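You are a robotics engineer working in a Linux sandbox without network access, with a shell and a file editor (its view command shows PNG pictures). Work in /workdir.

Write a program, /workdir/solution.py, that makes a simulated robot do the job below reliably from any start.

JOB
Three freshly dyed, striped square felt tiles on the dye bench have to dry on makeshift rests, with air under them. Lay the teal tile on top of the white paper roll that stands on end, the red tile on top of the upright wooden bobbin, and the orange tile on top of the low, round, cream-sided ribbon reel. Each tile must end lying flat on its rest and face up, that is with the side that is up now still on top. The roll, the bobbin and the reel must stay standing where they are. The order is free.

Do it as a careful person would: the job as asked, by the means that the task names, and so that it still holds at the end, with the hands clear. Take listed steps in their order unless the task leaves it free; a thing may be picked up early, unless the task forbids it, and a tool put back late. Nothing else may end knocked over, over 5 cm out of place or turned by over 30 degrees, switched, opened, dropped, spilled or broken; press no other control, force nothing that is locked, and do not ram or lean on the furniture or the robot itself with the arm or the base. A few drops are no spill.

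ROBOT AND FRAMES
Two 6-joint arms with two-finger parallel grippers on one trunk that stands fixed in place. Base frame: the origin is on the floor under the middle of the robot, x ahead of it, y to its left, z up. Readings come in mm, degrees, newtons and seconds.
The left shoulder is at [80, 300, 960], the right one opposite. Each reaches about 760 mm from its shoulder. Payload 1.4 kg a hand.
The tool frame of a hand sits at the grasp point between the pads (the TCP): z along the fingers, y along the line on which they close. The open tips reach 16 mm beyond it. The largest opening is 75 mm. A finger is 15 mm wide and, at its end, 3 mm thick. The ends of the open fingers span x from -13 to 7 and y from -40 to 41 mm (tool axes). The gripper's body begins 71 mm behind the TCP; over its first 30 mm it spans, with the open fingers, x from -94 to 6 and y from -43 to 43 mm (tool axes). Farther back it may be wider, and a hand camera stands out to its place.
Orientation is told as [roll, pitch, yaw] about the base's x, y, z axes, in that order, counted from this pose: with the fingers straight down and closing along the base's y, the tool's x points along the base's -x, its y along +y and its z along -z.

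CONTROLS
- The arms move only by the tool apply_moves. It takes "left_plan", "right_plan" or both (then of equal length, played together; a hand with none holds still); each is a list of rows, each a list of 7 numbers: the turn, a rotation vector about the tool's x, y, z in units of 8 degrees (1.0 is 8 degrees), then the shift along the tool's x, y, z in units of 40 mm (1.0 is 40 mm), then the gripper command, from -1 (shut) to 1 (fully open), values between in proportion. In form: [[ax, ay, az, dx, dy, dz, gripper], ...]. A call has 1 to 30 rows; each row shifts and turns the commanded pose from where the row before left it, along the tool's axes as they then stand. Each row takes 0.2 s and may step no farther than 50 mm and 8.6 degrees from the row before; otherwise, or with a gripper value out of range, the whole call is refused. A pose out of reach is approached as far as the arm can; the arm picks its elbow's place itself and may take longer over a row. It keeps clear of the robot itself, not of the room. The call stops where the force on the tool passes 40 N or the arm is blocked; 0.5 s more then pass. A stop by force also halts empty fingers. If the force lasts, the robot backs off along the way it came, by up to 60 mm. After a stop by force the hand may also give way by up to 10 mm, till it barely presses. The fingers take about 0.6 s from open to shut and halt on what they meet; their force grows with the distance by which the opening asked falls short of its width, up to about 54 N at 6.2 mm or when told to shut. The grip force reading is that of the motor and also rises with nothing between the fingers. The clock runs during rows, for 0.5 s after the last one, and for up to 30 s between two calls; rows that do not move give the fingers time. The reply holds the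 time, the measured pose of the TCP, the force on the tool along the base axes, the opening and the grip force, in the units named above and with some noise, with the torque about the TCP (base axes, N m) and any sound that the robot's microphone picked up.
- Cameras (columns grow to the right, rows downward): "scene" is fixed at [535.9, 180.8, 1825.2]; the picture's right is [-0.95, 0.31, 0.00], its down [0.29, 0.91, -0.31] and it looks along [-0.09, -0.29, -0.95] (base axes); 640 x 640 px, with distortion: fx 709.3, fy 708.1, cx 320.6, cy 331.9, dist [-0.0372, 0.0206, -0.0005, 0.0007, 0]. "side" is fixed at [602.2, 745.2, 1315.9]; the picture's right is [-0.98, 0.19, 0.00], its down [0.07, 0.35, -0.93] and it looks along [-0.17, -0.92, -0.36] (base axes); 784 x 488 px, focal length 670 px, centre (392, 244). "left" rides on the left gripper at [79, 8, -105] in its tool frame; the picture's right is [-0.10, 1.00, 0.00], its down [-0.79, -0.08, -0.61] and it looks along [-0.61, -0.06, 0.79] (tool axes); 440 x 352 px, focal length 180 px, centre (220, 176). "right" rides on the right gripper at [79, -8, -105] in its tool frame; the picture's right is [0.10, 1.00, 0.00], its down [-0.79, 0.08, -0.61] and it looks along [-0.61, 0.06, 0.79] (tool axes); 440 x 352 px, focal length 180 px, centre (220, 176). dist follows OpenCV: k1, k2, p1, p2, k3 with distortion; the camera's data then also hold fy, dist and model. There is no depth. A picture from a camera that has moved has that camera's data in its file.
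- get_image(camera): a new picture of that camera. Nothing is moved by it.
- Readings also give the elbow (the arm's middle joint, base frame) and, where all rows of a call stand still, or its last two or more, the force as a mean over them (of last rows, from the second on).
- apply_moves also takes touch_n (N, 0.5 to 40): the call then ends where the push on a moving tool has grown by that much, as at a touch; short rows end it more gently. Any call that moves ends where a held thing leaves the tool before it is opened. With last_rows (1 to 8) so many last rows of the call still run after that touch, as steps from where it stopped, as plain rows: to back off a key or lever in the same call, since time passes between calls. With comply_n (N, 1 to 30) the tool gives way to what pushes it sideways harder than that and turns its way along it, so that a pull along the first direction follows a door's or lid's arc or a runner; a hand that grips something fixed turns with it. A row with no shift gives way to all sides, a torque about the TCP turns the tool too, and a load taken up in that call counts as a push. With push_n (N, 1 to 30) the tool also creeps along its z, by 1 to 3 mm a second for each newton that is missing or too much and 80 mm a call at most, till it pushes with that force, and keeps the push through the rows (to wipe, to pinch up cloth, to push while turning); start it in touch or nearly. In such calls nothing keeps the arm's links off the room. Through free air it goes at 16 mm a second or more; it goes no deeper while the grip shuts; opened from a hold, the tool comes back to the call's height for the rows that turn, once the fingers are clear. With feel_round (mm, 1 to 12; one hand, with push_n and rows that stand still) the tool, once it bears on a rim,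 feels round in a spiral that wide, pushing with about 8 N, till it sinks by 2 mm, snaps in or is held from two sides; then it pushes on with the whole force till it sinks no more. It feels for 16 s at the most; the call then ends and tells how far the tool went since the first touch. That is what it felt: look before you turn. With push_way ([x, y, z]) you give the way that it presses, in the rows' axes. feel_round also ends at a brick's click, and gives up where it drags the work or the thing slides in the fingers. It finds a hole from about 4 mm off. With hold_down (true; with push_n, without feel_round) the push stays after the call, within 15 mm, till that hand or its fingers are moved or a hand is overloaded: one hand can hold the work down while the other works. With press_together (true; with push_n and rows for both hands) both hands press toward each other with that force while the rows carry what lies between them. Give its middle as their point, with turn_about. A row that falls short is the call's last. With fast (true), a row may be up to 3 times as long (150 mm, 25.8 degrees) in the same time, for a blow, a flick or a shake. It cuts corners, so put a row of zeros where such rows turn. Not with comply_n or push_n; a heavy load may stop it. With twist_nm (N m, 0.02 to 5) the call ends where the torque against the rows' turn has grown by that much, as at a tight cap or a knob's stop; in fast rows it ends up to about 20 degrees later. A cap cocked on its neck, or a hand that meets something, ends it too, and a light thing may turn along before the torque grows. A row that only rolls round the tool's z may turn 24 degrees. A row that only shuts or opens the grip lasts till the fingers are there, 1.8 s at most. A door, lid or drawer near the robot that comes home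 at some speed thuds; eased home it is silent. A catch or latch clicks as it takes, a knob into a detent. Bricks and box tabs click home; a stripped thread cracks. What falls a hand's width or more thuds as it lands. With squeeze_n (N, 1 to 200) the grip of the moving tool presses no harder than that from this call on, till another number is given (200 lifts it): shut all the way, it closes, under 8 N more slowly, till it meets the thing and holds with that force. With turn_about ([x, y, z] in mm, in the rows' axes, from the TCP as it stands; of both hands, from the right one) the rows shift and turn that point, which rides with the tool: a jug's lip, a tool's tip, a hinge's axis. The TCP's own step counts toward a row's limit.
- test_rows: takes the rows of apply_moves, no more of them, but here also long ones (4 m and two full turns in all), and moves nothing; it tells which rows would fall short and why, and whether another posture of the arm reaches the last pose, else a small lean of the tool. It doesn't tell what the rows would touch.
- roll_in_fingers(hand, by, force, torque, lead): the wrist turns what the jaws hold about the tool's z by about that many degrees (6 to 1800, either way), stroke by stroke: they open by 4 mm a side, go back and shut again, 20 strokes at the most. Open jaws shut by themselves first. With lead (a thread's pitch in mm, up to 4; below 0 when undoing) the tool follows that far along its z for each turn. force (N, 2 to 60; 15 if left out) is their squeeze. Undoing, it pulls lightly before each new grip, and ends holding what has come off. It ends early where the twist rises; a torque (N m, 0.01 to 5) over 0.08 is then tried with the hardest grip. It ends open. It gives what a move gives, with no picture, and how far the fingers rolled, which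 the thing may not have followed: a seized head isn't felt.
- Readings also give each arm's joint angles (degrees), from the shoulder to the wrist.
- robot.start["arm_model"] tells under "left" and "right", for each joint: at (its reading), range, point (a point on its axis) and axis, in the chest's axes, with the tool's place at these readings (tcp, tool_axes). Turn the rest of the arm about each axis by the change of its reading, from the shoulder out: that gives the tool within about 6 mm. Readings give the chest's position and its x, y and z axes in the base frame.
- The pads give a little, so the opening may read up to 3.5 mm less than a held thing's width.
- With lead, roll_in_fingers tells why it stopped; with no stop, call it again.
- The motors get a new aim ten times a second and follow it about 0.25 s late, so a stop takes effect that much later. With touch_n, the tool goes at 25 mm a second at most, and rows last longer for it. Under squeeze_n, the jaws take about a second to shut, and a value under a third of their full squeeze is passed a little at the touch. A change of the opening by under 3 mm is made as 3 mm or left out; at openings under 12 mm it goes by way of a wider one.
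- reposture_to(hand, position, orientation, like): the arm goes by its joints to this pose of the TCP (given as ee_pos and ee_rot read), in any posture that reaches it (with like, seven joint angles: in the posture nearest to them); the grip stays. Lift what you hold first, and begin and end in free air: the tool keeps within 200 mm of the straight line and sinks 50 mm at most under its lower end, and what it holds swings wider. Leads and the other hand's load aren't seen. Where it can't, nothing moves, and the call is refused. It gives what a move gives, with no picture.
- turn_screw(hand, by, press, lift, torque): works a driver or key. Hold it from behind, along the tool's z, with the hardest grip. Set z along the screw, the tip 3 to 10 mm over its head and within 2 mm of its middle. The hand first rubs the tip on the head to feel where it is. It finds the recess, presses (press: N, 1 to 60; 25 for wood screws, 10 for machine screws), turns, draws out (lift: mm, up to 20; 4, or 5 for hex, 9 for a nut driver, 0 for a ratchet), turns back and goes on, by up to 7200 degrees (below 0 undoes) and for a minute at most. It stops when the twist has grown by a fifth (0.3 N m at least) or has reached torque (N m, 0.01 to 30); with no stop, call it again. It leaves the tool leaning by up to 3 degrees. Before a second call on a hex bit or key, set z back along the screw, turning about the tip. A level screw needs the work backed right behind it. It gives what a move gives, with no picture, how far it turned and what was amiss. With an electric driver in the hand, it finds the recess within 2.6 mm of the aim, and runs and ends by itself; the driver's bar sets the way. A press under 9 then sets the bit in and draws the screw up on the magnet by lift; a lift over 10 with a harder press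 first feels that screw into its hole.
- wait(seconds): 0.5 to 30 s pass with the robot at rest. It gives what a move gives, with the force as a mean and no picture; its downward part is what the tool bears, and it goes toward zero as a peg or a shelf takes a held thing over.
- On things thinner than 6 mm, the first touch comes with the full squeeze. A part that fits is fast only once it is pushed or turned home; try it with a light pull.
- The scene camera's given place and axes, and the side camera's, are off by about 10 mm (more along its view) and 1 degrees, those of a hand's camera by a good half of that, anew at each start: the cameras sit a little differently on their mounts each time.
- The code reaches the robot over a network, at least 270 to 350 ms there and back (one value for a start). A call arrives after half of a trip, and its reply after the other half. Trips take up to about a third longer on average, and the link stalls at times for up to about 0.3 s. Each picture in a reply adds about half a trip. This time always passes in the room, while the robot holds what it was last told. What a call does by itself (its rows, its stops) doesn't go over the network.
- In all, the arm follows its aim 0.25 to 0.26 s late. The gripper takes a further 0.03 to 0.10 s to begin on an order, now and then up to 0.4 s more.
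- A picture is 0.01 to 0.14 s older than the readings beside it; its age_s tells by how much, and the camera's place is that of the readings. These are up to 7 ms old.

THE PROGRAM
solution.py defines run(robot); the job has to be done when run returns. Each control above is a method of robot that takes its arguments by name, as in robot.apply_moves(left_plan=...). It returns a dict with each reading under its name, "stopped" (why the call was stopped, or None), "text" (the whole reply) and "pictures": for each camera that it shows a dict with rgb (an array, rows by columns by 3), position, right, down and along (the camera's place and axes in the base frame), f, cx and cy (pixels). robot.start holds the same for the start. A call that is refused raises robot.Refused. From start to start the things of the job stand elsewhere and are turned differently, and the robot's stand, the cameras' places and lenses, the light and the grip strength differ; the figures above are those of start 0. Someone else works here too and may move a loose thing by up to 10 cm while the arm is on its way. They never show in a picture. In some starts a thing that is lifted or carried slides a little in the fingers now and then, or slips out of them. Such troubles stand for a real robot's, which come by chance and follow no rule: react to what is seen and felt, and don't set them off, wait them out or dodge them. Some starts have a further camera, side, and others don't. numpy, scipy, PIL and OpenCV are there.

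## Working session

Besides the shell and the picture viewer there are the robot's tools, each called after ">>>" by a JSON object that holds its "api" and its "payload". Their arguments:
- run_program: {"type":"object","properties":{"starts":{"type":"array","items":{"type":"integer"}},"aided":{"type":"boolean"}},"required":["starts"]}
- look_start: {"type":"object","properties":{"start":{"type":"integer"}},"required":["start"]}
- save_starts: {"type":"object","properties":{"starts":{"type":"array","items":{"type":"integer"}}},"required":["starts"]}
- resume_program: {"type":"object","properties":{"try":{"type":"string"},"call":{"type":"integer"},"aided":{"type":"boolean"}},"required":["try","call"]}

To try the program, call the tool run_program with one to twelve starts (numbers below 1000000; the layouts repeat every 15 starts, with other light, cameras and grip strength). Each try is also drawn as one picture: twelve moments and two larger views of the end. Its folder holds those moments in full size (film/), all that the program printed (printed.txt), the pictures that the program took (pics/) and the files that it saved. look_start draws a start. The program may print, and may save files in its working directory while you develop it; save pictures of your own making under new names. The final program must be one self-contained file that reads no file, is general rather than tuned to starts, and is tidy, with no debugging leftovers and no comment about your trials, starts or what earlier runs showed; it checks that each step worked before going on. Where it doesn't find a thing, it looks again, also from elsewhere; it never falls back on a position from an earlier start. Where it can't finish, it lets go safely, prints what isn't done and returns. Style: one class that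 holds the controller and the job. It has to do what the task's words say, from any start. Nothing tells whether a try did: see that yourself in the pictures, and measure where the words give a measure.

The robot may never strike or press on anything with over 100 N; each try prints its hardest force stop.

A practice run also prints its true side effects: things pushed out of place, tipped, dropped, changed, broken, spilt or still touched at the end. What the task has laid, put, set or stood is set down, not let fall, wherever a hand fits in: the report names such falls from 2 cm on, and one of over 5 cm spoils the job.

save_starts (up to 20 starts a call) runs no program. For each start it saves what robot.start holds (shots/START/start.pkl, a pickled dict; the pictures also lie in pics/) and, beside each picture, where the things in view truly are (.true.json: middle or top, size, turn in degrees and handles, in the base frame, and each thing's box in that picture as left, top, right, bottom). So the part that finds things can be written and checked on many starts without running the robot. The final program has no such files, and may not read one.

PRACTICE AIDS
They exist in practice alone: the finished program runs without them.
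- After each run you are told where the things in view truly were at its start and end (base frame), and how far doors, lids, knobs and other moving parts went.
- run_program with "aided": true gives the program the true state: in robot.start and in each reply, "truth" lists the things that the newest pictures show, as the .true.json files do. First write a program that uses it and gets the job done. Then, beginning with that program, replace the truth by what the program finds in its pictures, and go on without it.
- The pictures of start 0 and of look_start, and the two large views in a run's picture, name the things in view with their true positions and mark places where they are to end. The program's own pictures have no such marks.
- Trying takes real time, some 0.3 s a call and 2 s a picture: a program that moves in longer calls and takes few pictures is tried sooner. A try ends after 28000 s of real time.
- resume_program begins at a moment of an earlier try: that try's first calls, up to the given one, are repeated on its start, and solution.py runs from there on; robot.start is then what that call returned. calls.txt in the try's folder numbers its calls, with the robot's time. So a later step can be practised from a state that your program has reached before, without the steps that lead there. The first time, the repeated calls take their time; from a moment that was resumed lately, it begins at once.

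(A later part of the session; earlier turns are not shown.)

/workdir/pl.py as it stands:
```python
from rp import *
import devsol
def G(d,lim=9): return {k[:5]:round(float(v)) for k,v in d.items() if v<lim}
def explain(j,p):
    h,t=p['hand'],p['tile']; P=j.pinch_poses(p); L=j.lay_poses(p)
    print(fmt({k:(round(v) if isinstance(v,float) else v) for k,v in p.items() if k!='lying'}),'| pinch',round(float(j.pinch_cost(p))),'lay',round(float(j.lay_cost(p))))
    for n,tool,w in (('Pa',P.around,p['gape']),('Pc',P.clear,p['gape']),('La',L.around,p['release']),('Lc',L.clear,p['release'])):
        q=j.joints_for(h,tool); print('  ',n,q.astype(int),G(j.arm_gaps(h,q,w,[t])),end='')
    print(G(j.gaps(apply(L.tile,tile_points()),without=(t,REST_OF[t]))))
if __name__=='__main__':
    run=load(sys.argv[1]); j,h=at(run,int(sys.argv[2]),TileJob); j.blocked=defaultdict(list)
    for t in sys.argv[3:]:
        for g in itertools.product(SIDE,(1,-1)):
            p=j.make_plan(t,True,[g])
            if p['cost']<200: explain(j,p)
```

>>> {"api": "run_program", "payload": {"starts": [23,24,28,29,30,31,32,33,34,35,36,37], "aided": true}}

```text
start 23: the program ran to its end; ended at 852 s after 461 calls; force stops 0; side effects: none; picture: runs/017_start23/film.png
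truly, at the start (base frame, mm): felted coaster middle [439.0, -290.0, 883.0], turned -71.0 degrees; spare till roll middle [633.0, -178.0, 905.0], turned -108.0 degrees; felted coaster middle [479.0, -73.0, 883.0], turned 51.0 degrees; wooden bobbin middle [596.0, -25.0, 915.0], turned 178.0 degrees; felted coaster middle [392.0, 259.0, 883.0], turned -179.0 degrees; ribbon reel middle [641.0, 102.0, 893.0], turned 45.0 degrees; sponge middle [420.0, -550.0, 896.0]; wool skein middle [410.0, 450.0, 900.0], turned 90.0 degrees; wool skein middle [475.0, 450.0, 900.0], turned 90.0 degrees; indigo vat start key middle [556.0, 275.0, 929.0], slid to -0.0 (shut 0.0, open 6.0); dye bench undyed drawer middle [530.0, 300.0, 743.0], slid to 0.0 (shut 0.0, open 328.0); indigo vat power switch middle [555.0, 470.0, 929.0], turned to -12.0 degrees (shut -12.0, open 12.0); dye bench indigo drawer middle [530.0, 300.0, 618.0], slid to 0.0 (shut 0.0, open 328.0); drying cabinet door middle [537.0, -425.0, 1093.0], turned to 0.0 degrees (shut 0.0, open 105.0); indigo vat middle [670.0, 370.0, 965.0], turned -90.0 degrees; indigo vat lid middle [699.0, 370.0, 1057.0], turned to -0.0 degrees (shut 0.0, open 95.0)
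truly, at the end (base frame, mm): felted coaster middle [358.0, 118.0, 883.0], turned -37.0 degrees; spare till roll middle [633.0, -178.0, 905.0], turned -108.0 degrees; felted coaster middle [595.0, -26.0, 953.0], turned 80.0 degrees; wooden bobbin middle [596.0, -25.0, 915.0], turned 178.0 degrees; felted coaster middle [641.0, 104.0, 909.0], turned 131.0 degrees; ribbon reel middle [641.0, 102.0, 893.0], turned 45.0 degrees; wool skein middle [410.0, 450.0, 900.0], turned 90.0 degrees; wool skein middle [475.0, 450.0, 900.0], turned 90.0 degrees; sponge middle [420.0, -550.0, 896.0]; drying cabinet door middle [537.0, -425.0, 1093.0], turned to 0.0 degrees (shut 0.0, open 105.0); indigo vat start key middle [556.0, 275.0, 929.0], slid to -0.0 (shut 0.0, open 6.0); indigo vat power switch middle [555.0, 470.0, 929.0], turned to -12.0 degrees (shut -12.0, open 12.0); dye bench undyed drawer middle [530.0, 300.0, 743.0], slid to 0.0 (shut 0.0, open 328.0)
truly, parts that move: indigo vat start key slides from 0 (shut) to 6 (open) mm: -0 at the start, -0 to -0 on the way, -0 at the end; dye bench undyed drawer slides from 0 (shut) to 328 (open) mm: 0 at the start, 0 to 0 on the way, 0 at the end; indigo vat power switch turns from -12 (shut) to 12 (open) degrees: -12 at the start, -12 to -12 on the way, -12 at the end; dye bench indigo drawer slides from 0 (shut) to 328 (open) mm: 0 at the start, 0 to 0 on the way, 0 at the end; drying cabinet door turns from 0 (shut) to 105 (open) degrees: 0 at the start, 0 to 0 on the way, 0 at the end; indigo vat lid turns from 0 (shut) to 95 (open) degrees: -0 at the start, -0 to -0 on the way, -0 at the end
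The teal tile: it could not be drawn to the edge.
The teal tile: it could not be drawn to the edge.
The teal tile: it could not be drawn to the edge.
The teal tile: it could not be drawn to the edge.
The teal tile: it could not be drawn to the edge.
The teal tile: it could not be drawn to the edge.
Not done: the teal tile does not lie on the roll.

start 24: the program ran to its end; ended at 329 s after 153 calls; force stops 0; side effects: none; picture: runs/017_start24/film.png
truly, at the start (base frame, mm): felted coaster middle [509.0, -292.0, 883.0], turned 4.0 degrees; spare till roll middle [690.0, -191.0, 905.0], turned -19.0 degrees; felted coaster middle [497.0, -45.0, 883.0], turned -58.0 degrees; wooden bobbin middle [671.0, -36.0, 915.0], turned -126.0 degrees; felted coaster middle [439.0, 170.0, 883.0], turned -135.0 degrees; ribbon reel middle [629.0, 121.0, 893.0], turned -31.0 degrees; wool skein middle [460.0, 450.0, 900.0], turned 90.0 degrees; wool skein middle [525.0, 450.0, 900.0], turned 90.0 degrees; sponge middle [470.0, -550.0, 896.0]; indigo vat start key middle [606.0, 275.0, 929.0], slid to -0.0 (shut 0.0, open 6.0); dye bench undyed drawer middle [580.0, 300.0, 743.0], slid to 0.0 (shut 0.0, open 328.0); indigo vat power switch middle [605.0, 470.0, 929.0], turned to -12.0 degrees (shut -12.0, open 12.0); drying cabinet door middle [587.0, -425.0, 1093.0], turned to 0.0 degrees (shut 0.0, open 105.0); dye bench indigo drawer middle [580.0, 300.0, 618.0], slid to 0.0 (shut 0.0, open 328.0); indigo vat middle [720.0, 370.0, 965.0], turned -90.0 degrees
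truly, at the end (base frame, mm): felted coaster middle [690.0, -190.0, 933.0], turned 3.0 degrees; spare till roll middle [690.0, -191.0, 905.0], turned -19.0 degrees; felted coaster middle [671.0, -35.0, 953.0], turned -16.0 degrees; wooden bobbin middle [671.0, -36.0, 915.0], turned -126.0 degrees; felted coaster middle [631.0, 121.0, 909.0], turned -153.0 degrees; ribbon reel middle [629.0, 121.0, 893.0], turned -31.0 degrees; wool skein middle [460.0, 450.0, 900.0], turned 90.0 degrees; sponge middle [470.0, -550.0, 896.0]; wool skein middle [525.0, 450.0, 900.0], turned 90.0 degrees; drying cabinet door middle [587.0, -425.0, 1093.0], turned to 0.0 degrees (shut 0.0, open 105.0); indigo vat start key middle [606.0, 275.0, 929.0], slid to -0.0 (shut 0.0, open 6.0); indigo vat power switch middle [605.0, 470.0, 929.0], turned to -12.0 degrees (shut -12.0, open 12.0)
truly, parts that move: indigo vat start key slides from 0 (shut) to 6 (open) mm: -0 at the start, -0 to -0 on the way, -0 at the end; dye bench undyed drawer slides from 0 (shut) to 328 (open) mm: 0 at the start, 0 to 0 on the way, 0 at the end; indigo vat power switch turns from -12 (shut) to 12 (open) degrees: -12 at the start, -12 to -12 on the way, -12 at the end; drying cabinet door turns from 0 (shut) to 105 (open) degrees: 0 at the start, 0 to 0 on the way, 0 at the end; dye bench indigo drawer slides from 0 (shut) to 328 (open) mm: 0 at the start, 0 to 0 on the way, 0 at the end; indigo vat lid turns from 0 (shut) to 95 (open) degrees: -0 at the start, -0 to -0 on the way, -0 at the end

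start 28: the program ran to its end; ended at 355 s after 161 calls; force stops 0; side effects: none; picture: runs/017_start28/film.png
truly, at the start (base frame, mm): felted coaster middle [427.0, -244.0, 883.0], turned -92.0 degrees; spare till roll middle [617.0, -147.0, 905.0], turned -39.0 degrees; felted coaster middle [493.0, -56.0, 883.0], turned -130.0 degrees; wooden bobbin middle [690.0, -155.0, 915.0], turned -96.0 degrees; felted coaster middle [471.0, 224.0, 883.0], turned -6.0 degrees; ribbon reel middle [686.0, 67.0, 893.0], turned 146.0 degrees; wool skein middle [460.0, 450.0, 900.0], turned 90.0 degrees; wool skein middle [525.0, 450.0, 900.0], turned 90.0 degrees; sponge middle [470.0, -550.0, 896.0]; indigo vat start key middle [606.0, 275.0, 929.0], slid to -0.0 (shut 0.0, open 6.0); dye bench undyed drawer middle [580.0, 300.0, 743.0], slid to 0.0 (shut 0.0, open 328.0); indigo vat power switch middle [605.0, 470.0, 929.0], turned to -12.0 degrees (shut -12.0, open 12.0); drying cabinet door middle [587.0, -425.0, 1093.0], turned to 0.0 degrees (shut 0.0, open 105.0); dye bench indigo drawer middle [580.0, 300.0, 618.0], slid to 0.0 (shut 0.0, open 328.0); indigo vat middle [720.0, 370.0, 965.0], turned -90.0 degrees
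truly, at the end (base frame, mm): felted coaster middle [606.0, -146.0, 933.0], turned -95.0 degrees; spare till roll middle [617.0, -147.0, 905.0], turned -39.0 degrees; felted coaster middle [690.0, -151.0, 953.0], turned 146.0 degrees; wooden bobbin middle [690.0, -155.0, 915.0], turned -96.0 degrees; felted coaster middle [684.0, 65.0, 909.0], turned -77.0 degrees; ribbon reel middle [686.0, 67.0, 893.0], turned 146.0 degrees; wool skein middle [460.0, 450.0, 900.0], turned 90.0 degrees; sponge middle [470.0, -550.0, 896.0]; wool skein middle [525.0, 450.0, 900.0], turned 90.0 degrees; drying cabinet door middle [587.0, -425.0, 1093.0], turned to 0.0 degrees (shut 0.0, open 105.0); indigo vat start key middle [606.0, 275.0, 929.0], slid to -0.0 (shut 0.0, open 6.0)
truly, parts that move: indigo vat start key slides from 0 (shut) to 6 (open) mm: -0 at the start, -0 to -0 on the way, -0 at the end; dye bench undyed drawer slides from 0 (shut) to 328 (open) mm: 0 at the start, 0 to 0 on the way, 0 at the end; indigo vat power switch turns from -12 (shut) to 12 (open) degrees: -12 at the start, -12 to -12 on the way, -12 at the end; drying cabinet door turns from 0 (shut) to 105 (open) degrees: 0 at the start, 0 to 0 on the way, 0 at the end; dye bench indigo drawer slides from 0 (shut) to 328 (open) mm: 0 at the start, 0 to 0 on the way, 0 at the end; indigo vat lid turns from 0 (shut) to 95 (open) degrees: -0 at the start, -0 to -0 on the way, -0 at the end; dye bench cochineal drawer slides from 0 (shut) to 328 (open) mm: 0 at the start, 0 to 0 on the way, 0 at the end

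start 29: the program ran to its end; ended at 307 s after 151 calls; force stops 0; side effects: none; picture: runs/017_start29/film.png
truly, at the start (base frame, mm): felted coaster middle [483.0, -322.0, 883.0], turned -34.0 degrees; spare till roll middle [667.0, -83.0, 905.0], turned 117.0 degrees; felted coaster middle [442.0, 39.0, 883.0], turned -170.0 degrees; wooden bobbin middle [591.0, 37.0, 915.0], turned -56.0 degrees; felted coaster middle [455.0, 254.0, 883.0], turned 62.0 degrees; ribbon reel middle [675.0, 175.0, 893.0], turned 80.0 degrees; wool skein middle [460.0, 500.0, 900.0], turned 90.0 degrees; sponge middle [470.0, -500.0, 896.0]; wool skein middle [525.0, 500.0, 900.0], turned 90.0 degrees; indigo vat start key middle [606.0, 325.0, 929.0], slid to -0.0 (shut 0.0, open 6.0); dye bench undyed drawer middle [580.0, 350.0, 743.0], slid to 0.0 (shut 0.0, open 328.0); drying cabinet door middle [587.0, -375.0, 1093.0], turned to 0.0 degrees (shut 0.0, open 105.0); indigo vat power switch middle [605.0, 520.0, 929.0], turned to -12.0 degrees (shut -12.0, open 12.0); dye bench indigo drawer middle [580.0, 350.0, 618.0], slid to 0.0 (shut 0.0, open 328.0); indigo vat middle [720.0, 420.0, 965.0], turned -90.0 degrees
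truly, at the end (base frame, mm): felted coaster middle [665.0, -84.0, 933.0], turned -57.0 degrees; spare till roll middle [667.0, -83.0, 905.0], turned 117.0 degrees; felted coaster middle [590.0, 36.0, 953.0], turned -148.0 degrees; wooden bobbin middle [591.0, 37.0, 915.0], turned -56.0 degrees; felted coaster middle [674.0, 175.0, 909.0], turned 25.0 degrees; ribbon reel middle [675.0, 175.0, 893.0], turned 80.0 degrees; sponge middle [470.0, -500.0, 896.0]; drying cabinet door middle [587.0, -375.0, 1093.0], turned to 0.0 degrees (shut 0.0, open 105.0); indigo vat start key middle [606.0, 325.0, 929.0], slid to -0.0 (shut 0.0, open 6.0)
truly, parts that move: indigo vat start key slides from 0 (shut) to 6 (open) mm: -0 at the start, -0 to -0 on the way, -0 at the end; dye bench undyed drawer slides from 0 (shut) to 328 (open) mm: 0 at the start, 0 to 0 on the way, 0 at the end; drying cabinet door turns from 0 (shut) to 105 (open) degrees: 0 at the start, 0 to 0 on the way, 0 at the end; indigo vat power switch turns from -12 (shut) to 12 (open) degrees: -12 at the start, -12 to -12 on the way, -12 at the end; dye bench indigo drawer slides from 0 (shut) to 328 (open) mm: 0 at the start, 0 to 0 on the way, 0 at the end; indigo vat lid turns from 0 (shut) to 95 (open) degrees: -0 at the start, -0 to -0 on the way, -0 at the end; drying cabinet start key slides from 0 (shut) to 6 (open) mm: -0 at the start, -0 to -0 on the way, -0 at the end; drying cabinet power switch turns from -12 (shut) to 12 (open) degrees: -12 at the start, -12 to -12 on the way, -12 at the end

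start 30: the program ran to its end; ended at 329 s after 161 calls; force stops 0; side effects: none; picture: runs/017_start30/film.png
truly, at the start (base frame, mm): felted coaster middle [450.0, -217.0, 883.0], turned -99.0 degrees; spare till roll middle [693.0, -109.0, 905.0], turned 25.0 degrees; felted coaster middle [437.0, -53.0, 883.0], turned -100.0 degrees; wooden bobbin middle [613.0, -121.0, 915.0], turned -160.0 degrees; felted coaster middle [443.0, 116.0, 883.0], turned 133.0 degrees; ribbon reel middle [594.0, 90.0, 893.0], turned -145.0 degrees; wool skein middle [460.0, 450.0, 900.0], turned 90.0 degrees; wool skein middle [525.0, 450.0, 900.0], turned 90.0 degrees; sponge middle [470.0, -550.0, 896.0]; indigo vat start key middle [606.0, 275.0, 929.0], slid to -0.0 (shut 0.0, open 6.0); dye bench undyed drawer middle [580.0, 300.0, 743.0], slid to 0.0 (shut 0.0, open 328.0); indigo vat power switch middle [605.0, 470.0, 929.0], turned to -12.0 degrees (shut -12.0, open 12.0); drying cabinet door middle [587.0, -425.0, 1093.0], turned to 0.0 degrees (shut 0.0, open 105.0); dye bench indigo drawer middle [580.0, 300.0, 618.0], slid to 0.0 (shut 0.0, open 328.0); indigo vat middle [720.0, 370.0, 965.0], turned -90.0 degrees
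truly, at the end (base frame, mm): felted coaster middle [692.0, -106.0, 933.0], turned -161.0 degrees; spare till roll middle [693.0, -109.0, 905.0], turned 24.0 degrees; felted coaster middle [613.0, -123.0, 953.0], turned -108.0 degrees; wooden bobbin middle [613.0, -121.0, 915.0], turned -160.0 degrees; felted coaster middle [593.0, 91.0, 909.0], turned 102.0 degrees; ribbon reel middle [594.0, 90.0, 893.0], turned -145.0 degrees; wool skein middle [460.0, 450.0, 900.0], turned 90.0 degrees; sponge middle [470.0, -550.0, 896.0]; wool skein middle [525.0, 450.0, 900.0], turned 90.0 degrees; drying cabinet door middle [587.0, -425.0, 1093.0], turned to 0.0 degrees (shut 0.0, open 105.0); indigo vat start key middle [606.0, 275.0, 929.0], slid to -0.0 (shut 0.0, open 6.0)
truly, parts that move: indigo vat start key slides from 0 (shut) to 6 (open) mm: -0 at the start, -0 to -0 on the way, -0 at the end; dye bench undyed drawer slides from 0 (shut) to 328 (open) mm: 0 at the start, 0 to 0 on the way, 0 at the end; indigo vat power switch turns from -12 (shut) to 12 (open) degrees: -12 at the start, -12 to -12 on the way, -12 at the end; drying cabinet door turns from 0 (shut) to 105 (open) degrees: 0 at the start, 0 to 0 on the way, 0 at the end; dye bench indigo drawer slides from 0 (shut) to 328 (open) mm: 0 at the start, 0 to 0 on the way, 0 at the end; indigo vat lid turns from 0 (shut) to 95 (open) degrees: -0 at the start, -0 to -0 on the way, -0 at the end

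start 31: the program ran to its end; ended at 351 s after 165 calls; force stops 0; side effects: none; picture: runs/017_start31/film.png
truly, at the start (base frame, mm): felted coaster middle [506.0, -342.0, 883.0], turned -35.0 degrees; spare till roll middle [678.0, -84.0, 905.0], turned 15.0 degrees; felted coaster middle [442.0, -34.0, 883.0], turned -140.0 degrees; wooden bobbin middle [615.0, 50.0, 915.0], turned 131.0 degrees; felted coaster middle [465.0, 167.0, 883.0], turned 57.0 degrees; ribbon reel middle [640.0, 159.0, 893.0], turned -59.0 degrees; sponge middle [470.0, -550.0, 896.0]; wool skein middle [460.0, 450.0, 900.0], turned 90.0 degrees; wool skein middle [525.0, 450.0, 900.0], turned 90.0 degrees; indigo vat start key middle [606.0, 275.0, 929.0], slid to -0.0 (shut 0.0, open 6.0); dye bench undyed drawer middle [580.0, 300.0, 743.0], slid to 0.0 (shut 0.0, open 328.0); drying cabinet power switch middle [597.0, -630.0, 1024.0], turned to -12.0 degrees (shut -12.0, open 12.0); drying cabinet start key middle [596.0, -630.0, 1080.0], slid to -0.0 (shut 0.0, open 6.0); indigo vat power switch middle [605.0, 470.0, 929.0], turned to -12.0 degrees (shut -12.0, open 12.0); drying cabinet door middle [587.0, -425.0, 1093.0], turned to 0.0 degrees (shut 0.0, open 105.0); dye bench indigo drawer middle [580.0, 300.0, 618.0], slid to 0.0 (shut 0.0, open 328.0)
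truly, at the end (base frame, mm): felted coaster middle [672.0, -84.0, 933.0], turned 14.0 degrees; spare till roll middle [678.0, -84.0, 905.0], turned 15.0 degrees; felted coaster middle [614.0, 50.0, 953.0], turned -79.0 degrees; wooden bobbin middle [615.0, 50.0, 915.0], turned 131.0 degrees; felted coaster middle [642.0, 151.0, 909.0], turned 75.0 degrees; ribbon reel middle [640.0, 159.0, 893.0], turned -60.0 degrees; wool skein middle [460.0, 450.0, 900.0], turned 90.0 degrees; sponge middle [470.0, -550.0, 896.0]; wool skein middle [525.0, 450.0, 900.0], turned 90.0 degrees; drying cabinet door middle [587.0, -425.0, 1093.0], turned to 0.0 degrees (shut 0.0, open 105.0); indigo vat start key middle [606.0, 275.0, 929.0], slid to -0.0 (shut 0.0, open 6.0)
truly, parts that move: indigo vat start key slides from 0 (shut) to 6 (open) mm: -0 at the start, -0 to -0 on the way, -0 at the end; dye bench undyed drawer slides from 0 (shut) to 328 (open) mm: 0 at the start, 0 to 0 on the way, 0 at the end; drying cabinet power switch turns from -12 (shut) to 12 (open) degrees: -12 at the start, -12 to -12 on the way, -12 at the end; drying cabinet start key slides from 0 (shut) to 6 (open) mm: -0 at the start, -0 to -0 on the way, -0 at the end; indigo vat power switch turns from -12 (shut) to 12 (open) degrees: -12 at the start, -12 to -12 on the way, -12 at the end; drying cabinet door turns from 0 (shut) to 105 (open) degrees: 0 at the start, 0 to 0 on the way, 0 at the end; dye bench indigo drawer slides from 0 (shut) to 328 (open) mm: 0 at the start, 0 to 0 on the way, 0 at the end; indigo vat lid turns from 0 (shut) to 95 (open) degrees: -0 at the start, -0 to -0 on the way, -0 at the end

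start 32: the program ran to its end; ended at 345 s after 160 calls; force stops 0; side effects: none; picture: runs/017_start32/film.png
truly, at the start (base frame, mm): felted coaster middle [496.0, -209.0, 883.0], turned 106.0 degrees; spare till roll middle [645.0, -142.0, 905.0], turned 133.0 degrees; felted coaster middle [431.0, 13.0, 883.0], turned 172.0 degrees; wooden bobbin middle [596.0, -43.0, 915.0], turned 99.0 degrees; felted coaster middle [439.0, 196.0, 883.0], turned -51.0 degrees; ribbon reel middle [689.0, 180.0, 893.0], turned 130.0 degrees; wool skein middle [460.0, 500.0, 900.0], turned 90.0 degrees; sponge middle [470.0, -500.0, 896.0]; wool skein middle [525.0, 500.0, 900.0], turned 90.0 degrees; indigo vat start key middle [606.0, 325.0, 929.0], slid to -0.0 (shut 0.0, open 6.0); dye bench undyed drawer middle [580.0, 350.0, 743.0], slid to 0.0 (shut 0.0, open 328.0); drying cabinet door middle [587.0, -375.0, 1093.0], turned to 0.0 degrees (shut 0.0, open 105.0); indigo vat power switch middle [605.0, 520.0, 929.0], turned to -12.0 degrees (shut -12.0, open 12.0); dye bench indigo drawer middle [580.0, 350.0, 618.0], slid to 0.0 (shut 0.0, open 328.0); indigo vat middle [720.0, 420.0, 965.0], turned -90.0 degrees
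truly, at the end (base frame, mm): felted coaster middle [643.0, -140.0, 933.0], turned 89.0 degrees; spare till roll middle [645.0, -142.0, 905.0], turned 133.0 degrees; felted coaster middle [596.0, -43.0, 953.0], turned 113.0 degrees; wooden bobbin middle [596.0, -43.0, 915.0], turned 99.0 degrees; felted coaster middle [688.0, 181.0, 909.0], turned -75.0 degrees; ribbon reel middle [689.0, 180.0, 893.0], turned 130.0 degrees; wool skein middle [460.0, 500.0, 900.0], turned 90.0 degrees; sponge middle [470.0, -500.0, 896.0]; wool skein middle [525.0, 500.0, 900.0], turned 90.0 degrees; drying cabinet door middle [587.0, -375.0, 1093.0], turned to 0.0 degrees (shut 0.0, open 105.0); indigo vat start key middle [606.0, 325.0, 929.0], slid to -0.0 (shut 0.0, open 6.0)
truly, parts that move: indigo vat start key slides from 0 (shut) to 6 (open) mm: -0 at the start, -0 to -0 on the way, -0 at the end; dye bench undyed drawer slides from 0 (shut) to 328 (open) mm: 0 at the start, 0 to 0 on the way, 0 at the end; drying cabinet door turns from 0 (shut) to 105 (open) degrees: 0 at the start, 0 to 0 on the way, 0 at the end; indigo vat power switch turns from -12 (shut) to 12 (open) degrees: -12 at the start, -12 to -12 on the way, -12 at the end; dye bench indigo drawer slides from 0 (shut) to 328 (open) mm: 0 at the start, 0 to 0 on the way, 0 at the end; indigo vat lid turns from 0 (shut) to 95 (open) degrees: -0 at the start, -0 to -0 on the way, -0 at the end; drying cabinet start key slides from 0 (shut) to 6 (open) mm: -0 at the start, -0 to -0 on the way, -0 at the end; drying cabinet power switch turns from -12 (shut) to 12 (open) degrees: -12 at the start, -12 to -12 on the way, -12 at the end

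start 33: the program ran to its end; ended at 331 s after 158 calls; force stops 0; side effects: none; picture: runs/017_start33/film.png
truly, at the start (base frame, mm): felted coaster middle [472.0, -304.0, 883.0], turned 57.0 degrees; spare till roll middle [685.0, -118.0, 905.0], turned -164.0 degrees; felted coaster middle [476.0, -36.0, 883.0], turned -145.0 degrees; wooden bobbin middle [589.0, -162.0, 915.0], turned -22.0 degrees; felted coaster middle [460.0, 248.0, 883.0], turned -131.0 degrees; ribbon reel middle [635.0, 76.0, 893.0], turned 12.0 degrees; wool skein middle [460.0, 450.0, 900.0], turned 90.0 degrees; wool skein middle [525.0, 450.0, 900.0], turned 90.0 degrees; sponge middle [470.0, -550.0, 896.0]; indigo vat start key middle [606.0, 275.0, 929.0], slid to -0.0 (shut 0.0, open 6.0); dye bench undyed drawer middle [580.0, 300.0, 743.0], slid to 0.0 (shut 0.0, open 328.0); indigo vat power switch middle [605.0, 470.0, 929.0], turned to -12.0 degrees (shut -12.0, open 12.0); drying cabinet door middle [587.0, -425.0, 1093.0], turned to 0.0 degrees (shut 0.0, open 105.0); dye bench indigo drawer middle [580.0, 300.0, 618.0], slid to 0.0 (shut 0.0, open 328.0); indigo vat middle [720.0, 370.0, 965.0], turned -90.0 degrees
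truly, at the end (base frame, mm): felted coaster middle [685.0, -118.0, 933.0], turned 19.0 degrees; spare till roll middle [685.0, -118.0, 905.0], turned -164.0 degrees; felted coaster middle [590.0, -162.0, 953.0], turned -153.0 degrees; wooden bobbin middle [589.0, -162.0, 915.0], turned -22.0 degrees; felted coaster middle [635.0, 77.0, 909.0], turned 173.0 degrees; ribbon reel middle [635.0, 76.0, 893.0], turned 12.0 degrees; wool skein middle [460.0, 450.0, 900.0], turned 90.0 degrees; sponge middle [470.0, -550.0, 896.0]; wool skein middle [525.0, 450.0, 900.0], turned 90.0 degrees; drying cabinet door middle [587.0, -425.0, 1093.0], turned to 0.0 degrees (shut 0.0, open 105.0); indigo vat start key middle [606.0, 275.0, 929.0], slid to -0.0 (shut 0.0, open 6.0); indigo vat power switch middle [605.0, 470.0, 929.0], turned to -12.0 degrees (shut -12.0, open 12.0)
truly, parts that move: indigo vat start key slides from 0 (shut) to 6 (open) mm: -0 at the start, -0 to -0 on the way, -0 at the end; dye bench undyed drawer slides from 0 (shut) to 328 (open) mm: 0 at the start, 0 to 0 on the way, 0 at the end; indigo vat power switch turns from -12 (shut) to 12 (open) degrees: -12 at the start, -12 to -12 on the way, -12 at the end; drying cabinet door turns from 0 (shut) to 105 (open) degrees: 0 at the start, 0 to 0 on the way, 0 at the end; dye bench indigo drawer slides from 0 (shut) to 328 (open) mm: 0 at the start, 0 to 0 on the way, 0 at the end; indigo vat lid turns from 0 (shut) to 95 (open) degrees: -0 at the start, -0 to -0 on the way, -0 at the end; drying cabinet start key slides from 0 (shut) to 6 (open) mm: -0 at the start, -0 to -0 on the way, -0 at the end

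start 34: the program ran to its end; ended at 334 s after 159 calls; force stops 0; side effects: none; picture: runs/017_start34/film.png
truly, at the start (base frame, mm): felted coaster middle [458.0, -266.0, 883.0], turned 169.0 degrees; spare till roll middle [591.0, -154.0, 905.0], turned 36.0 degrees; felted coaster middle [436.0, -100.0, 883.0], turned 160.0 degrees; wooden bobbin middle [640.0, -5.0, 915.0], turned -138.0 degrees; felted coaster middle [481.0, 254.0, 883.0], turned -102.0 degrees; ribbon reel middle [622.0, 89.0, 893.0], turned -179.0 degrees; wool skein middle [460.0, 500.0, 900.0], turned 90.0 degrees; sponge middle [470.0, -500.0, 896.0]; wool skein middle [525.0, 500.0, 900.0], turned 90.0 degrees; indigo vat start key middle [606.0, 325.0, 929.0], slid to -0.0 (shut 0.0, open 6.0); dye bench undyed drawer middle [580.0, 350.0, 743.0], slid to 0.0 (shut 0.0, open 328.0); drying cabinet door middle [587.0, -375.0, 1093.0], turned to 0.0 degrees (shut 0.0, open 105.0); indigo vat power switch middle [605.0, 520.0, 929.0], turned to -12.0 degrees (shut -12.0, open 12.0); dye bench indigo drawer middle [580.0, 350.0, 618.0], slid to 0.0 (shut 0.0, open 328.0); indigo vat middle [720.0, 420.0, 965.0], turned -90.0 degrees
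truly, at the end (base frame, mm): felted coaster middle [588.0, -148.0, 933.0], turned 102.0 degrees; spare till roll middle [591.0, -154.0, 905.0], turned 36.0 degrees; felted coaster middle [637.0, -6.0, 953.0], turned 175.0 degrees; wooden bobbin middle [640.0, -5.0, 915.0], turned -138.0 degrees; felted coaster middle [621.0, 90.0, 909.0], turned -167.0 degrees; ribbon reel middle [622.0, 89.0, 893.0], turned -179.0 degrees; wool skein middle [460.0, 500.0, 900.0], turned 90.0 degrees; sponge middle [470.0, -500.0, 896.0]; wool skein middle [525.0, 500.0, 900.0], turned 90.0 degrees; drying cabinet door middle [587.0, -375.0, 1093.0], turned to 0.0 degrees (shut 0.0, open 105.0); indigo vat start key middle [606.0, 325.0, 929.0], slid to -0.0 (shut 0.0, open 6.0)
truly, parts that move: indigo vat start key slides from 0 (shut) to 6 (open) mm: -0 at the start, -0 to -0 on the way, -0 at the end; dye bench undyed drawer slides from 0 (shut) to 328 (open) mm: 0 at the start, 0 to 0 on the way, 0 at the end; drying cabinet door turns from 0 (shut) to 105 (open) degrees: 0 at the start, 0 to 0 on the way, 0 at the end; indigo vat power switch turns from -12 (shut) to 12 (open) degrees: -12 at the start, -12 to -12 on the way, -12 at the end; dye bench indigo drawer slides from 0 (shut) to 328 (open) mm: 0 at the start, 0 to 0 on the way, 0 at the end; indigo vat lid turns from 0 (shut) to 95 (open) degrees: -0 at the start, -0 to -0 on the way, -0 at the end; drying cabinet start key slides from 0 (shut) to 6 (open) mm: -0 at the start, -0 to -0 on the way, -0 at the end; drying cabinet power switch turns from -12 (shut) to 12 (open) degrees: -12 at the start, -12 to -12 on the way, -12 at the end

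start 35: the program ran to its end; ended at 342 s after 158 calls; force stops 0; side effects: none; picture: runs/017_start35/film.png
truly, at the start (base frame, mm): felted coaster middle [490.0, -202.0, 883.0], turned -72.0 degrees; spare till roll middle [606.0, -45.0, 905.0], turned 19.0 degrees; felted coaster middle [475.0, 42.0, 883.0], turned 95.0 degrees; wooden bobbin middle [660.0, 45.0, 915.0], turned 15.0 degrees; felted coaster middle [483.0, 197.0, 883.0], turned 69.0 degrees; ribbon reel middle [679.0, 183.0, 893.0], turned 24.0 degrees; sponge middle [470.0, -450.0, 896.0]; wool skein middle [460.0, 550.0, 900.0], turned 90.0 degrees; indigo vat start key middle [606.0, 375.0, 929.0], slid to -0.0 (shut 0.0, open 6.0); dye bench undyed drawer middle [580.0, 400.0, 743.0], slid to 0.0 (shut 0.0, open 328.0); wool skein middle [525.0, 550.0, 900.0], turned 90.0 degrees; drying cabinet door middle [587.0, -325.0, 1093.0], turned to 0.0 degrees (shut 0.0, open 105.0); drying cabinet power switch middle [597.0, -530.0, 1024.0], turned to -12.0 degrees (shut -12.0, open 12.0); dye bench indigo drawer middle [580.0, 400.0, 618.0], slid to 0.0 (shut 0.0, open 328.0); indigo vat power switch middle [605.0, 570.0, 929.0], turned to -12.0 degrees (shut -12.0, open 12.0); drying cabinet start key middle [596.0, -530.0, 1080.0], slid to -0.0 (shut 0.0, open 6.0)
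truly, at the end (base frame, mm): felted coaster middle [606.0, -46.0, 933.0], turned -13.0 degrees; spare till roll middle [606.0, -45.0, 905.0], turned 19.0 degrees; felted coaster middle [658.0, 45.0, 953.0], turned 89.0 degrees; wooden bobbin middle [660.0, 45.0, 915.0], turned 15.0 degrees; felted coaster middle [677.0, 186.0, 909.0], turned 40.0 degrees; ribbon reel middle [679.0, 183.0, 893.0], turned 25.0 degrees; sponge middle [470.0, -450.0, 896.0]; wool skein middle [460.0, 550.0, 900.0], turned 90.0 degrees; wool skein middle [525.0, 550.0, 900.0], turned 90.0 degrees; drying cabinet door middle [587.0, -325.0, 1093.0], turned to 0.0 degrees (shut 0.0, open 105.0); indigo vat start key middle [606.0, 375.0, 929.0], slid to -0.0 (shut 0.0, open 6.0)
truly, parts that move: indigo vat start key slides from 0 (shut) to 6 (open) mm: -0 at the start, -0 to -0 on the way, -0 at the end; dye bench undyed drawer slides from 0 (shut) to 328 (open) mm: 0 at the start, 0 to 0 on the way, 0 at the end; drying cabinet door turns from 0 (shut) to 105 (open) degrees: 0 at the start, 0 to 0 on the way, 0 at the end; drying cabinet power switch turns from -12 (shut) to 12 (open) degrees: -12 at the start, -12 to -12 on the way, -12 at the end; dye bench indigo drawer slides from 0 (shut) to 328 (open) mm: 0 at the start, 0 to 0 on the way, 0 at the end; indigo vat power switch turns from -12 (shut) to 12 (open) degrees: -12 at the start, -12 to -12 on the way, -12 at the end; drying cabinet start key slides from 0 (shut) to 6 (open) mm: -0 at the start, -0 to -0 on the way, -0 at the end; indigo vat lid turns from 0 (shut) to 95 (open) degrees: -0 at the start, -0 to -0 on the way, -0 at the end

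start 36: the program ran to its end; ended at 348 s after 161 calls; force stops 0; side effects: none; picture: runs/017_start36/film.png
truly, at the start (base frame, mm): felted coaster middle [450.0, -312.0, 883.0], turned -104.0 degrees; spare till roll middle [674.0, -224.0, 905.0], turned -80.0 degrees; felted coaster middle [534.0, -137.0, 883.0], turned 115.0 degrees; wooden bobbin middle [592.0, -260.0, 915.0], turned 178.0 degrees; felted coaster middle [473.0, 157.0, 883.0], turned -173.0 degrees; ribbon reel middle [706.0, -20.0, 893.0], turned -15.0 degrees; wool skein middle [460.0, 350.0, 900.0], turned 90.0 degrees; sponge middle [470.0, -650.0, 896.0]; wool skein middle [525.0, 350.0, 900.0], turned 90.0 degrees; indigo vat power switch middle [605.0, 370.0, 929.0], turned to -12.0 degrees (shut -12.0, open 12.0); dye bench undyed drawer middle [580.0, 200.0, 743.0], slid to 0.0 (shut 0.0, open 328.0); indigo vat start key middle [606.0, 175.0, 929.0], slid to -0.0 (shut 0.0, open 6.0); drying cabinet door middle [587.0, -525.0, 1093.0], turned to 0.0 degrees (shut 0.0, open 105.0); dye bench indigo drawer middle [580.0, 200.0, 618.0], slid to 0.0 (shut 0.0, open 328.0); indigo vat middle [720.0, 270.0, 965.0], turned -90.0 degrees
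truly, at the end (base frame, mm): felted coaster middle [673.0, -224.0, 933.0], turned -156.0 degrees; spare till roll middle [674.0, -224.0, 905.0], turned -80.0 degrees; felted coaster middle [592.0, -262.0, 953.0], turned 108.0 degrees; wooden bobbin middle [592.0, -260.0, 915.0], turned 179.0 degrees; felted coaster middle [703.0, -21.0, 909.0], turned 108.0 degrees; ribbon reel middle [706.0, -20.0, 893.0], turned -15.0 degrees; wool skein middle [460.0, 350.0, 900.0], turned 90.0 degrees; wool skein middle [525.0, 350.0, 900.0], turned 90.0 degrees; indigo vat power switch middle [605.0, 370.0, 929.0], turned to -12.0 degrees (shut -12.0, open 12.0); sponge middle [470.0, -650.0, 896.0]; drying cabinet door middle [587.0, -525.0, 1093.0], turned to 0.0 degrees (shut 0.0, open 105.0)
truly, parts that move: indigo vat power switch turns from -12 (shut) to 12 (open) degrees: -12 at the start, -12 to -12 on the way, -12 at the end; dye bench undyed drawer slides from 0 (shut) to 328 (open) mm: 0 at the start, 0 to 0 on the way, 0 at the end; indigo vat start key slides from 0 (shut) to 6 (open) mm: -0 at the start, -0 to -0 on the way, -0 at the end; drying cabinet door turns from 0 (shut) to 105 (open) degrees: 0 at the start, 0 to 0 on the way, 0 at the end; dye bench indigo drawer slides from 0 (shut) to 328 (open) mm: 0 at the start, 0 to 0 on the way, 0 at the end; indigo vat lid turns from 0 (shut) to 95 (open) degrees: -0 at the start, -0 to -0 on the way, -0 at the end; dye bench cochineal drawer slides from 0 (shut) to 328 (open) mm: 0 at the start, 0 to 0 on the way, 0 at the end

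start 37: the program ran to its end; ended at 332 s after 165 calls; force stops 0; side effects: none; picture: runs/017_start37/film.png
truly, at the start (base frame, mm): felted coaster middle [447.0, -214.0, 883.0], turned -176.0 degrees; spare till roll middle [570.0, -100.0, 905.0], turned -78.0 degrees; felted coaster middle [434.0, -26.0, 883.0], turned 27.0 degrees; wooden bobbin middle [613.0, -15.0, 915.0], turned 171.0 degrees; felted coaster middle [499.0, 150.0, 883.0], turned 144.0 degrees; ribbon reel middle [666.0, 188.0, 893.0], turned -169.0 degrees; sponge middle [470.0, -450.0, 896.0]; wool skein middle [460.0, 550.0, 900.0], turned 90.0 degrees; indigo vat start key middle [606.0, 375.0, 929.0], slid to -0.0 (shut 0.0, open 6.0); dye bench undyed drawer middle [580.0, 400.0, 743.0], slid to 0.0 (shut 0.0, open 328.0); wool skein middle [525.0, 550.0, 900.0], turned 90.0 degrees; drying cabinet door middle [587.0, -325.0, 1093.0], turned to 0.0 degrees (shut 0.0, open 105.0); dye bench indigo drawer middle [580.0, 400.0, 618.0], slid to 0.0 (shut 0.0, open 328.0); indigo vat power switch middle [605.0, 570.0, 929.0], turned to -12.0 degrees (shut -12.0, open 12.0)
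truly, at the end (base frame, mm): felted coaster middle [570.0, -99.0, 933.0], turned -89.0 degrees; spare till roll middle [570.0, -100.0, 905.0], turned -79.0 degrees; felted coaster middle [613.0, -15.0, 953.0], turned -8.0 degrees; wooden bobbin middle [613.0, -15.0, 915.0], turned 171.0 degrees; felted coaster middle [666.0, 189.0, 909.0], turned 139.0 degrees; ribbon reel middle [666.0, 188.0, 893.0], turned -169.0 degrees; sponge middle [470.0, -450.0, 896.0]; wool skein middle [460.0, 550.0, 900.0], turned 90.0 degrees; wool skein middle [525.0, 550.0, 900.0], turned 90.0 degrees; drying cabinet door middle [587.0, -325.0, 1093.0], turned to 0.0 degrees (shut 0.0, open 105.0); indigo vat start key middle [606.0, 375.0, 929.0], slid to -0.0 (shut 0.0, open 6.0)
truly, parts that move: indigo vat start key slides from 0 (shut) to 6 (open) mm: -0 at the start, -0 to -0 on the way, -0 at the end; dye bench undyed drawer slides from 0 (shut) to 328 (open) mm: 0 at the start, 0 to 0 on the way, 0 at the end; drying cabinet door turns from 0 (shut) to 105 (open) degrees: 0 at the start, 0 to 0 on the way, 0 at the end; dye bench indigo drawer slides from 0 (shut) to 328 (open) mm: 0 at the start, 0 to 0 on the way, 0 at the end; indigo vat power switch turns from -12 (shut) to 12 (open) degrees: -12 at the start, -12 to -12 on the way, -12 at the end; drying cabinet power switch turns from -12 (shut) to 12 (open) degrees: -12 at the start, -12 to -12 on the way, -12 at the end; indigo vat lid turns from 0 (shut) to 95 (open) degrees: -0 at the start, -0 to -0 on the way, -0 at the end; drying cabinet start key slides from 0 (shut) to 6 (open) mm: -0 at the start, -0 to -0 on the way, -0 at the end
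```

```bash
cd /workdir && grep "^(" runs/017_start23/dbg.txt | cut -c1-80 | sed 's/  */ /g'; grep 'PLAN teal' runs/017_start23/dbg.txt | sed -E 's/([0-9])\.[0-9]/\1/g; s/pinch_/p/g;s/lay_/l/g' | head -8; python3 pl.py 017_start23 17 teal; for f in runs/017_*/dbg.txt; do echo -n "${f:9:7} "; grep PLAN $f | sed -E 's/PLAN (.).*cost=([0-9]+).*/\1\2/' | head -9 | tr '\n' ' '; echo; done
```

```text
('left', 'offset') [-0.5 -0.4 -0. 0. -1.6 0.4] [0.5 0.6 0.6 0.6 0.5 0.8]
('left', 'play') [-0.2 0.1 0.1 -0.1 -0.3 0. ] [0.4 0.4 0.4 0.4 0.4 0.4]
('left', 'tool') [ 2.5 -1. -1.5 -0.7 -0.7 -3.4] [2.4 2.3 2.8 0.7 0.6 1. ]
('left', 'mount') [-2.5 -2.2 -6.9 0.1 -0.1 -0.1] [1.3 1.2 1.7 0.5 0.5 0.4]
('right', 'offset') [-1.3 1.9 -0. 0.6 -1.7 0.3] [0.5 0.5 0.6 0.6 0.5 0.8]
('right', 'play') [-0.4 0.1 -0.1 -0. -0.5 -0.1] [0.4 0.4 0.4 0.4 0.4 0.4]
('right', 'tool') [-1.4 2.6 -4.8 -1. -0.2 2.8] [2.4 2.2 2.9 0.7 0.7 1. ]
('right', 'mount') [-0.4 3.2 5.1 -0.2 -0.1 0.1] [1.2 1.2 1.6 0.5 0.5 0.4]
PLAN teal left -1 x=359 y=-227 turn=59 ahead=59 beside=15 pheading=-40 ptilt=26 gape=53 run_up=35 lheading=-7 ltilt=5 off_x=-1 off_y=6 release=38 veer=-5 cost=165 3s
PLAN teal left -1 x=357 y=-228 turn=68 ahead=54 beside=27 pheading=-42 ptilt=29 gape=51 run_up=35 lheading=-16 ltilt=5 off_x=0 off_y=5 release=39 veer=-42 cost=164 1s
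PLAN teal left -1 x=356 y=-227 turn=67 ahead=55 beside=25 pheading=-42 ptilt=28 gape=52 run_up=35 lheading=-15 ltilt=5 off_x=0 off_y=5 release=43 veer=-24 cost=165 1s
PLAN teal left -1 x=356 y=-227 turn=68 ahead=54 beside=25 pheading=-43 ptilt=30 gape=47 run_up=35 lheading=-16 ltilt=5 off_x=0 off_y=5 release=39 veer=-46 cost=165 1s
PLAN teal left -1 x=356 y=-227 turn=69 ahead=53 beside=28 pheading=-44 ptilt=40 gape=55 run_up=40 lheading=-18 ltilt=5 off_x=0 off_y=5 release=34 veer=39 cost=167 1s
PLAN teal left -1 x=356 y=-228 turn=71 ahead=53 beside=32 pheading=-46 ptilt=34 gape=56 run_up=35 lheading=-20 ltilt=5 off_x=0 off_y=5 release=39 veer=47 cost=165 1s
PLAN teal right -1 x=360 y=-236 turn=76 ahead=61 beside=43 pheading=-51 ptilt=32 gape=53 run_up=35 lheading=65 ltilt=5 off_x=0 off_y=3 release=39 veer=45 cost=171 3s
PLAN teal right -1 x=355 y=-228 turn=79 ahead=60 beside=46 pheading=-54 ptilt=39 gape=55 run_up=36 lheading=62 ltilt=5 off_x=0 off_y=3 release=41 veer=29 cost=173 1s
teal left 1 364 -287 104 45 45 -85 21 53 35 50 4 7 -6 37 9 178 | pinch 12 lay 167
   Pa [  64   43  106  -37   73 -101] {}   Pc [  66   39  116  -42   74 -100] {'trunk': 7}   La [ 16  29 143 -73 158 -84] {'clutt': 7}   Lc [ 26  26 145 -66 168 -78] {}{'clutt': -7}
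teal left -1 358 -287 68 57 32 -49 36 56 38 -17 6 -1 6 35 50 168 | pinch 10 lay 158
   Pa [ 67  42  93  -7 106  97] {}   Pc [ 70  37 101 -11 109  99] {}   La [-56  19 151 -59  19  66] {}   Lc [-62   9 161 -47  13  55] {}{'clutt': -7}
teal right 1 352 -296 18 43 50 1 43 52 35 46 3 7 -6 32 -25 191 | pinch 25 lay 166
   Pa [-32 -26 164   0  67  61] {}   Pc [-40 -36 167   9  62  53] {}   La [ 63  77  37 -23 107  88] {}   Lc [ 67  64  65 -37 111  88] {}{'clutt': -7}
start23 o16 o16 t165 t164 t165 t165 t167 t165 t171 
start24 o12 o12 t29 t8 r3 r3 
start28 o12 o11 t18 t19 r11 r11 
start29 o12 o12 t5 t5 r5 r4 
start30 o12 o12 t72 t77 t75 r7 r7 
start31 o13 o12 t11 t11 r3 r3 
start32 o12 o12 t9 t8 r5 r5 
start33 o12 o12 t9 t8 r4 r4 
start34 o12 o12 t14 t14 r4 r4 
start35 o12 o12 t4 t4 r8 r8 
start36 o13 o13 t11 t11 r4 r4 
start37 o12 o12 t12 t12 r6 r6 
```

```bash
cd /workdir && python3 t6.py 017_start23 017_start30 017_start24; python3 pl.py 017_start30 17 teal
```

```text
1.0 332.95184345636824
0.9 379.44414325231924
0.8 385.78690319846237
teal left 1 399 -211 50 69 0 -59 28 53 40 -29 9 -3 0 43 -32 83 | pinch 11 lay 72
   Pa [ 60  33 118 -34  89 -90] {}   Pc [ 64  28 127 -38  92 -88] {}   La [ 38  55  80 -38  97 -89] {'bobbi': 8}   Lc [ 36  47  99 -47  94 -90] {}{'clutt': 0, 'bobbi': -1}
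teal left -1 398 -222 21 63 -26 -30 24 56 57 0 11 -3 0 38 -33 79 | pinch 10 lay 69
   Pa [ 61  35 117 -35 118 103] {}   Pc [ 68  29 126 -37 123 107] {}   La [ 39  55  78 -31 127  97] {'bobbi': 8}   Lc [ 40  45  98 -40 127  97] {}{'clutt': 0, 'bobbi': -1}
teal right 1 403 -225 -48 63 -17 40 29 54 48 -21 12 -3 0 42 -37 75 | pinch 6 lay 68
   Pa [-21   0 157 -18  40  49] {}   Pc [-30  -7 161  -4  34  36] {}   La [ 30  45  95 -32 140 105] {}   Lc [ 37  45  94 -28 146 109] {}{'clutt': 0, 'bobbi': -1}
teal right -1 398 -230 13 55 -34 -22 26 51 50 6 7 -4 2 42 -3 96 | pinch 10 lay 86
   Pa [ 50  14 140  -6 150 -33] {}   Pc [ 60  13 139  12 154 -14] {}   La [ 31  47  98 -48 116 -85] {}   Lc [ 35  40 113 -56 120 -84] {}{'clutt': 0, 'bobbi': -2}
```

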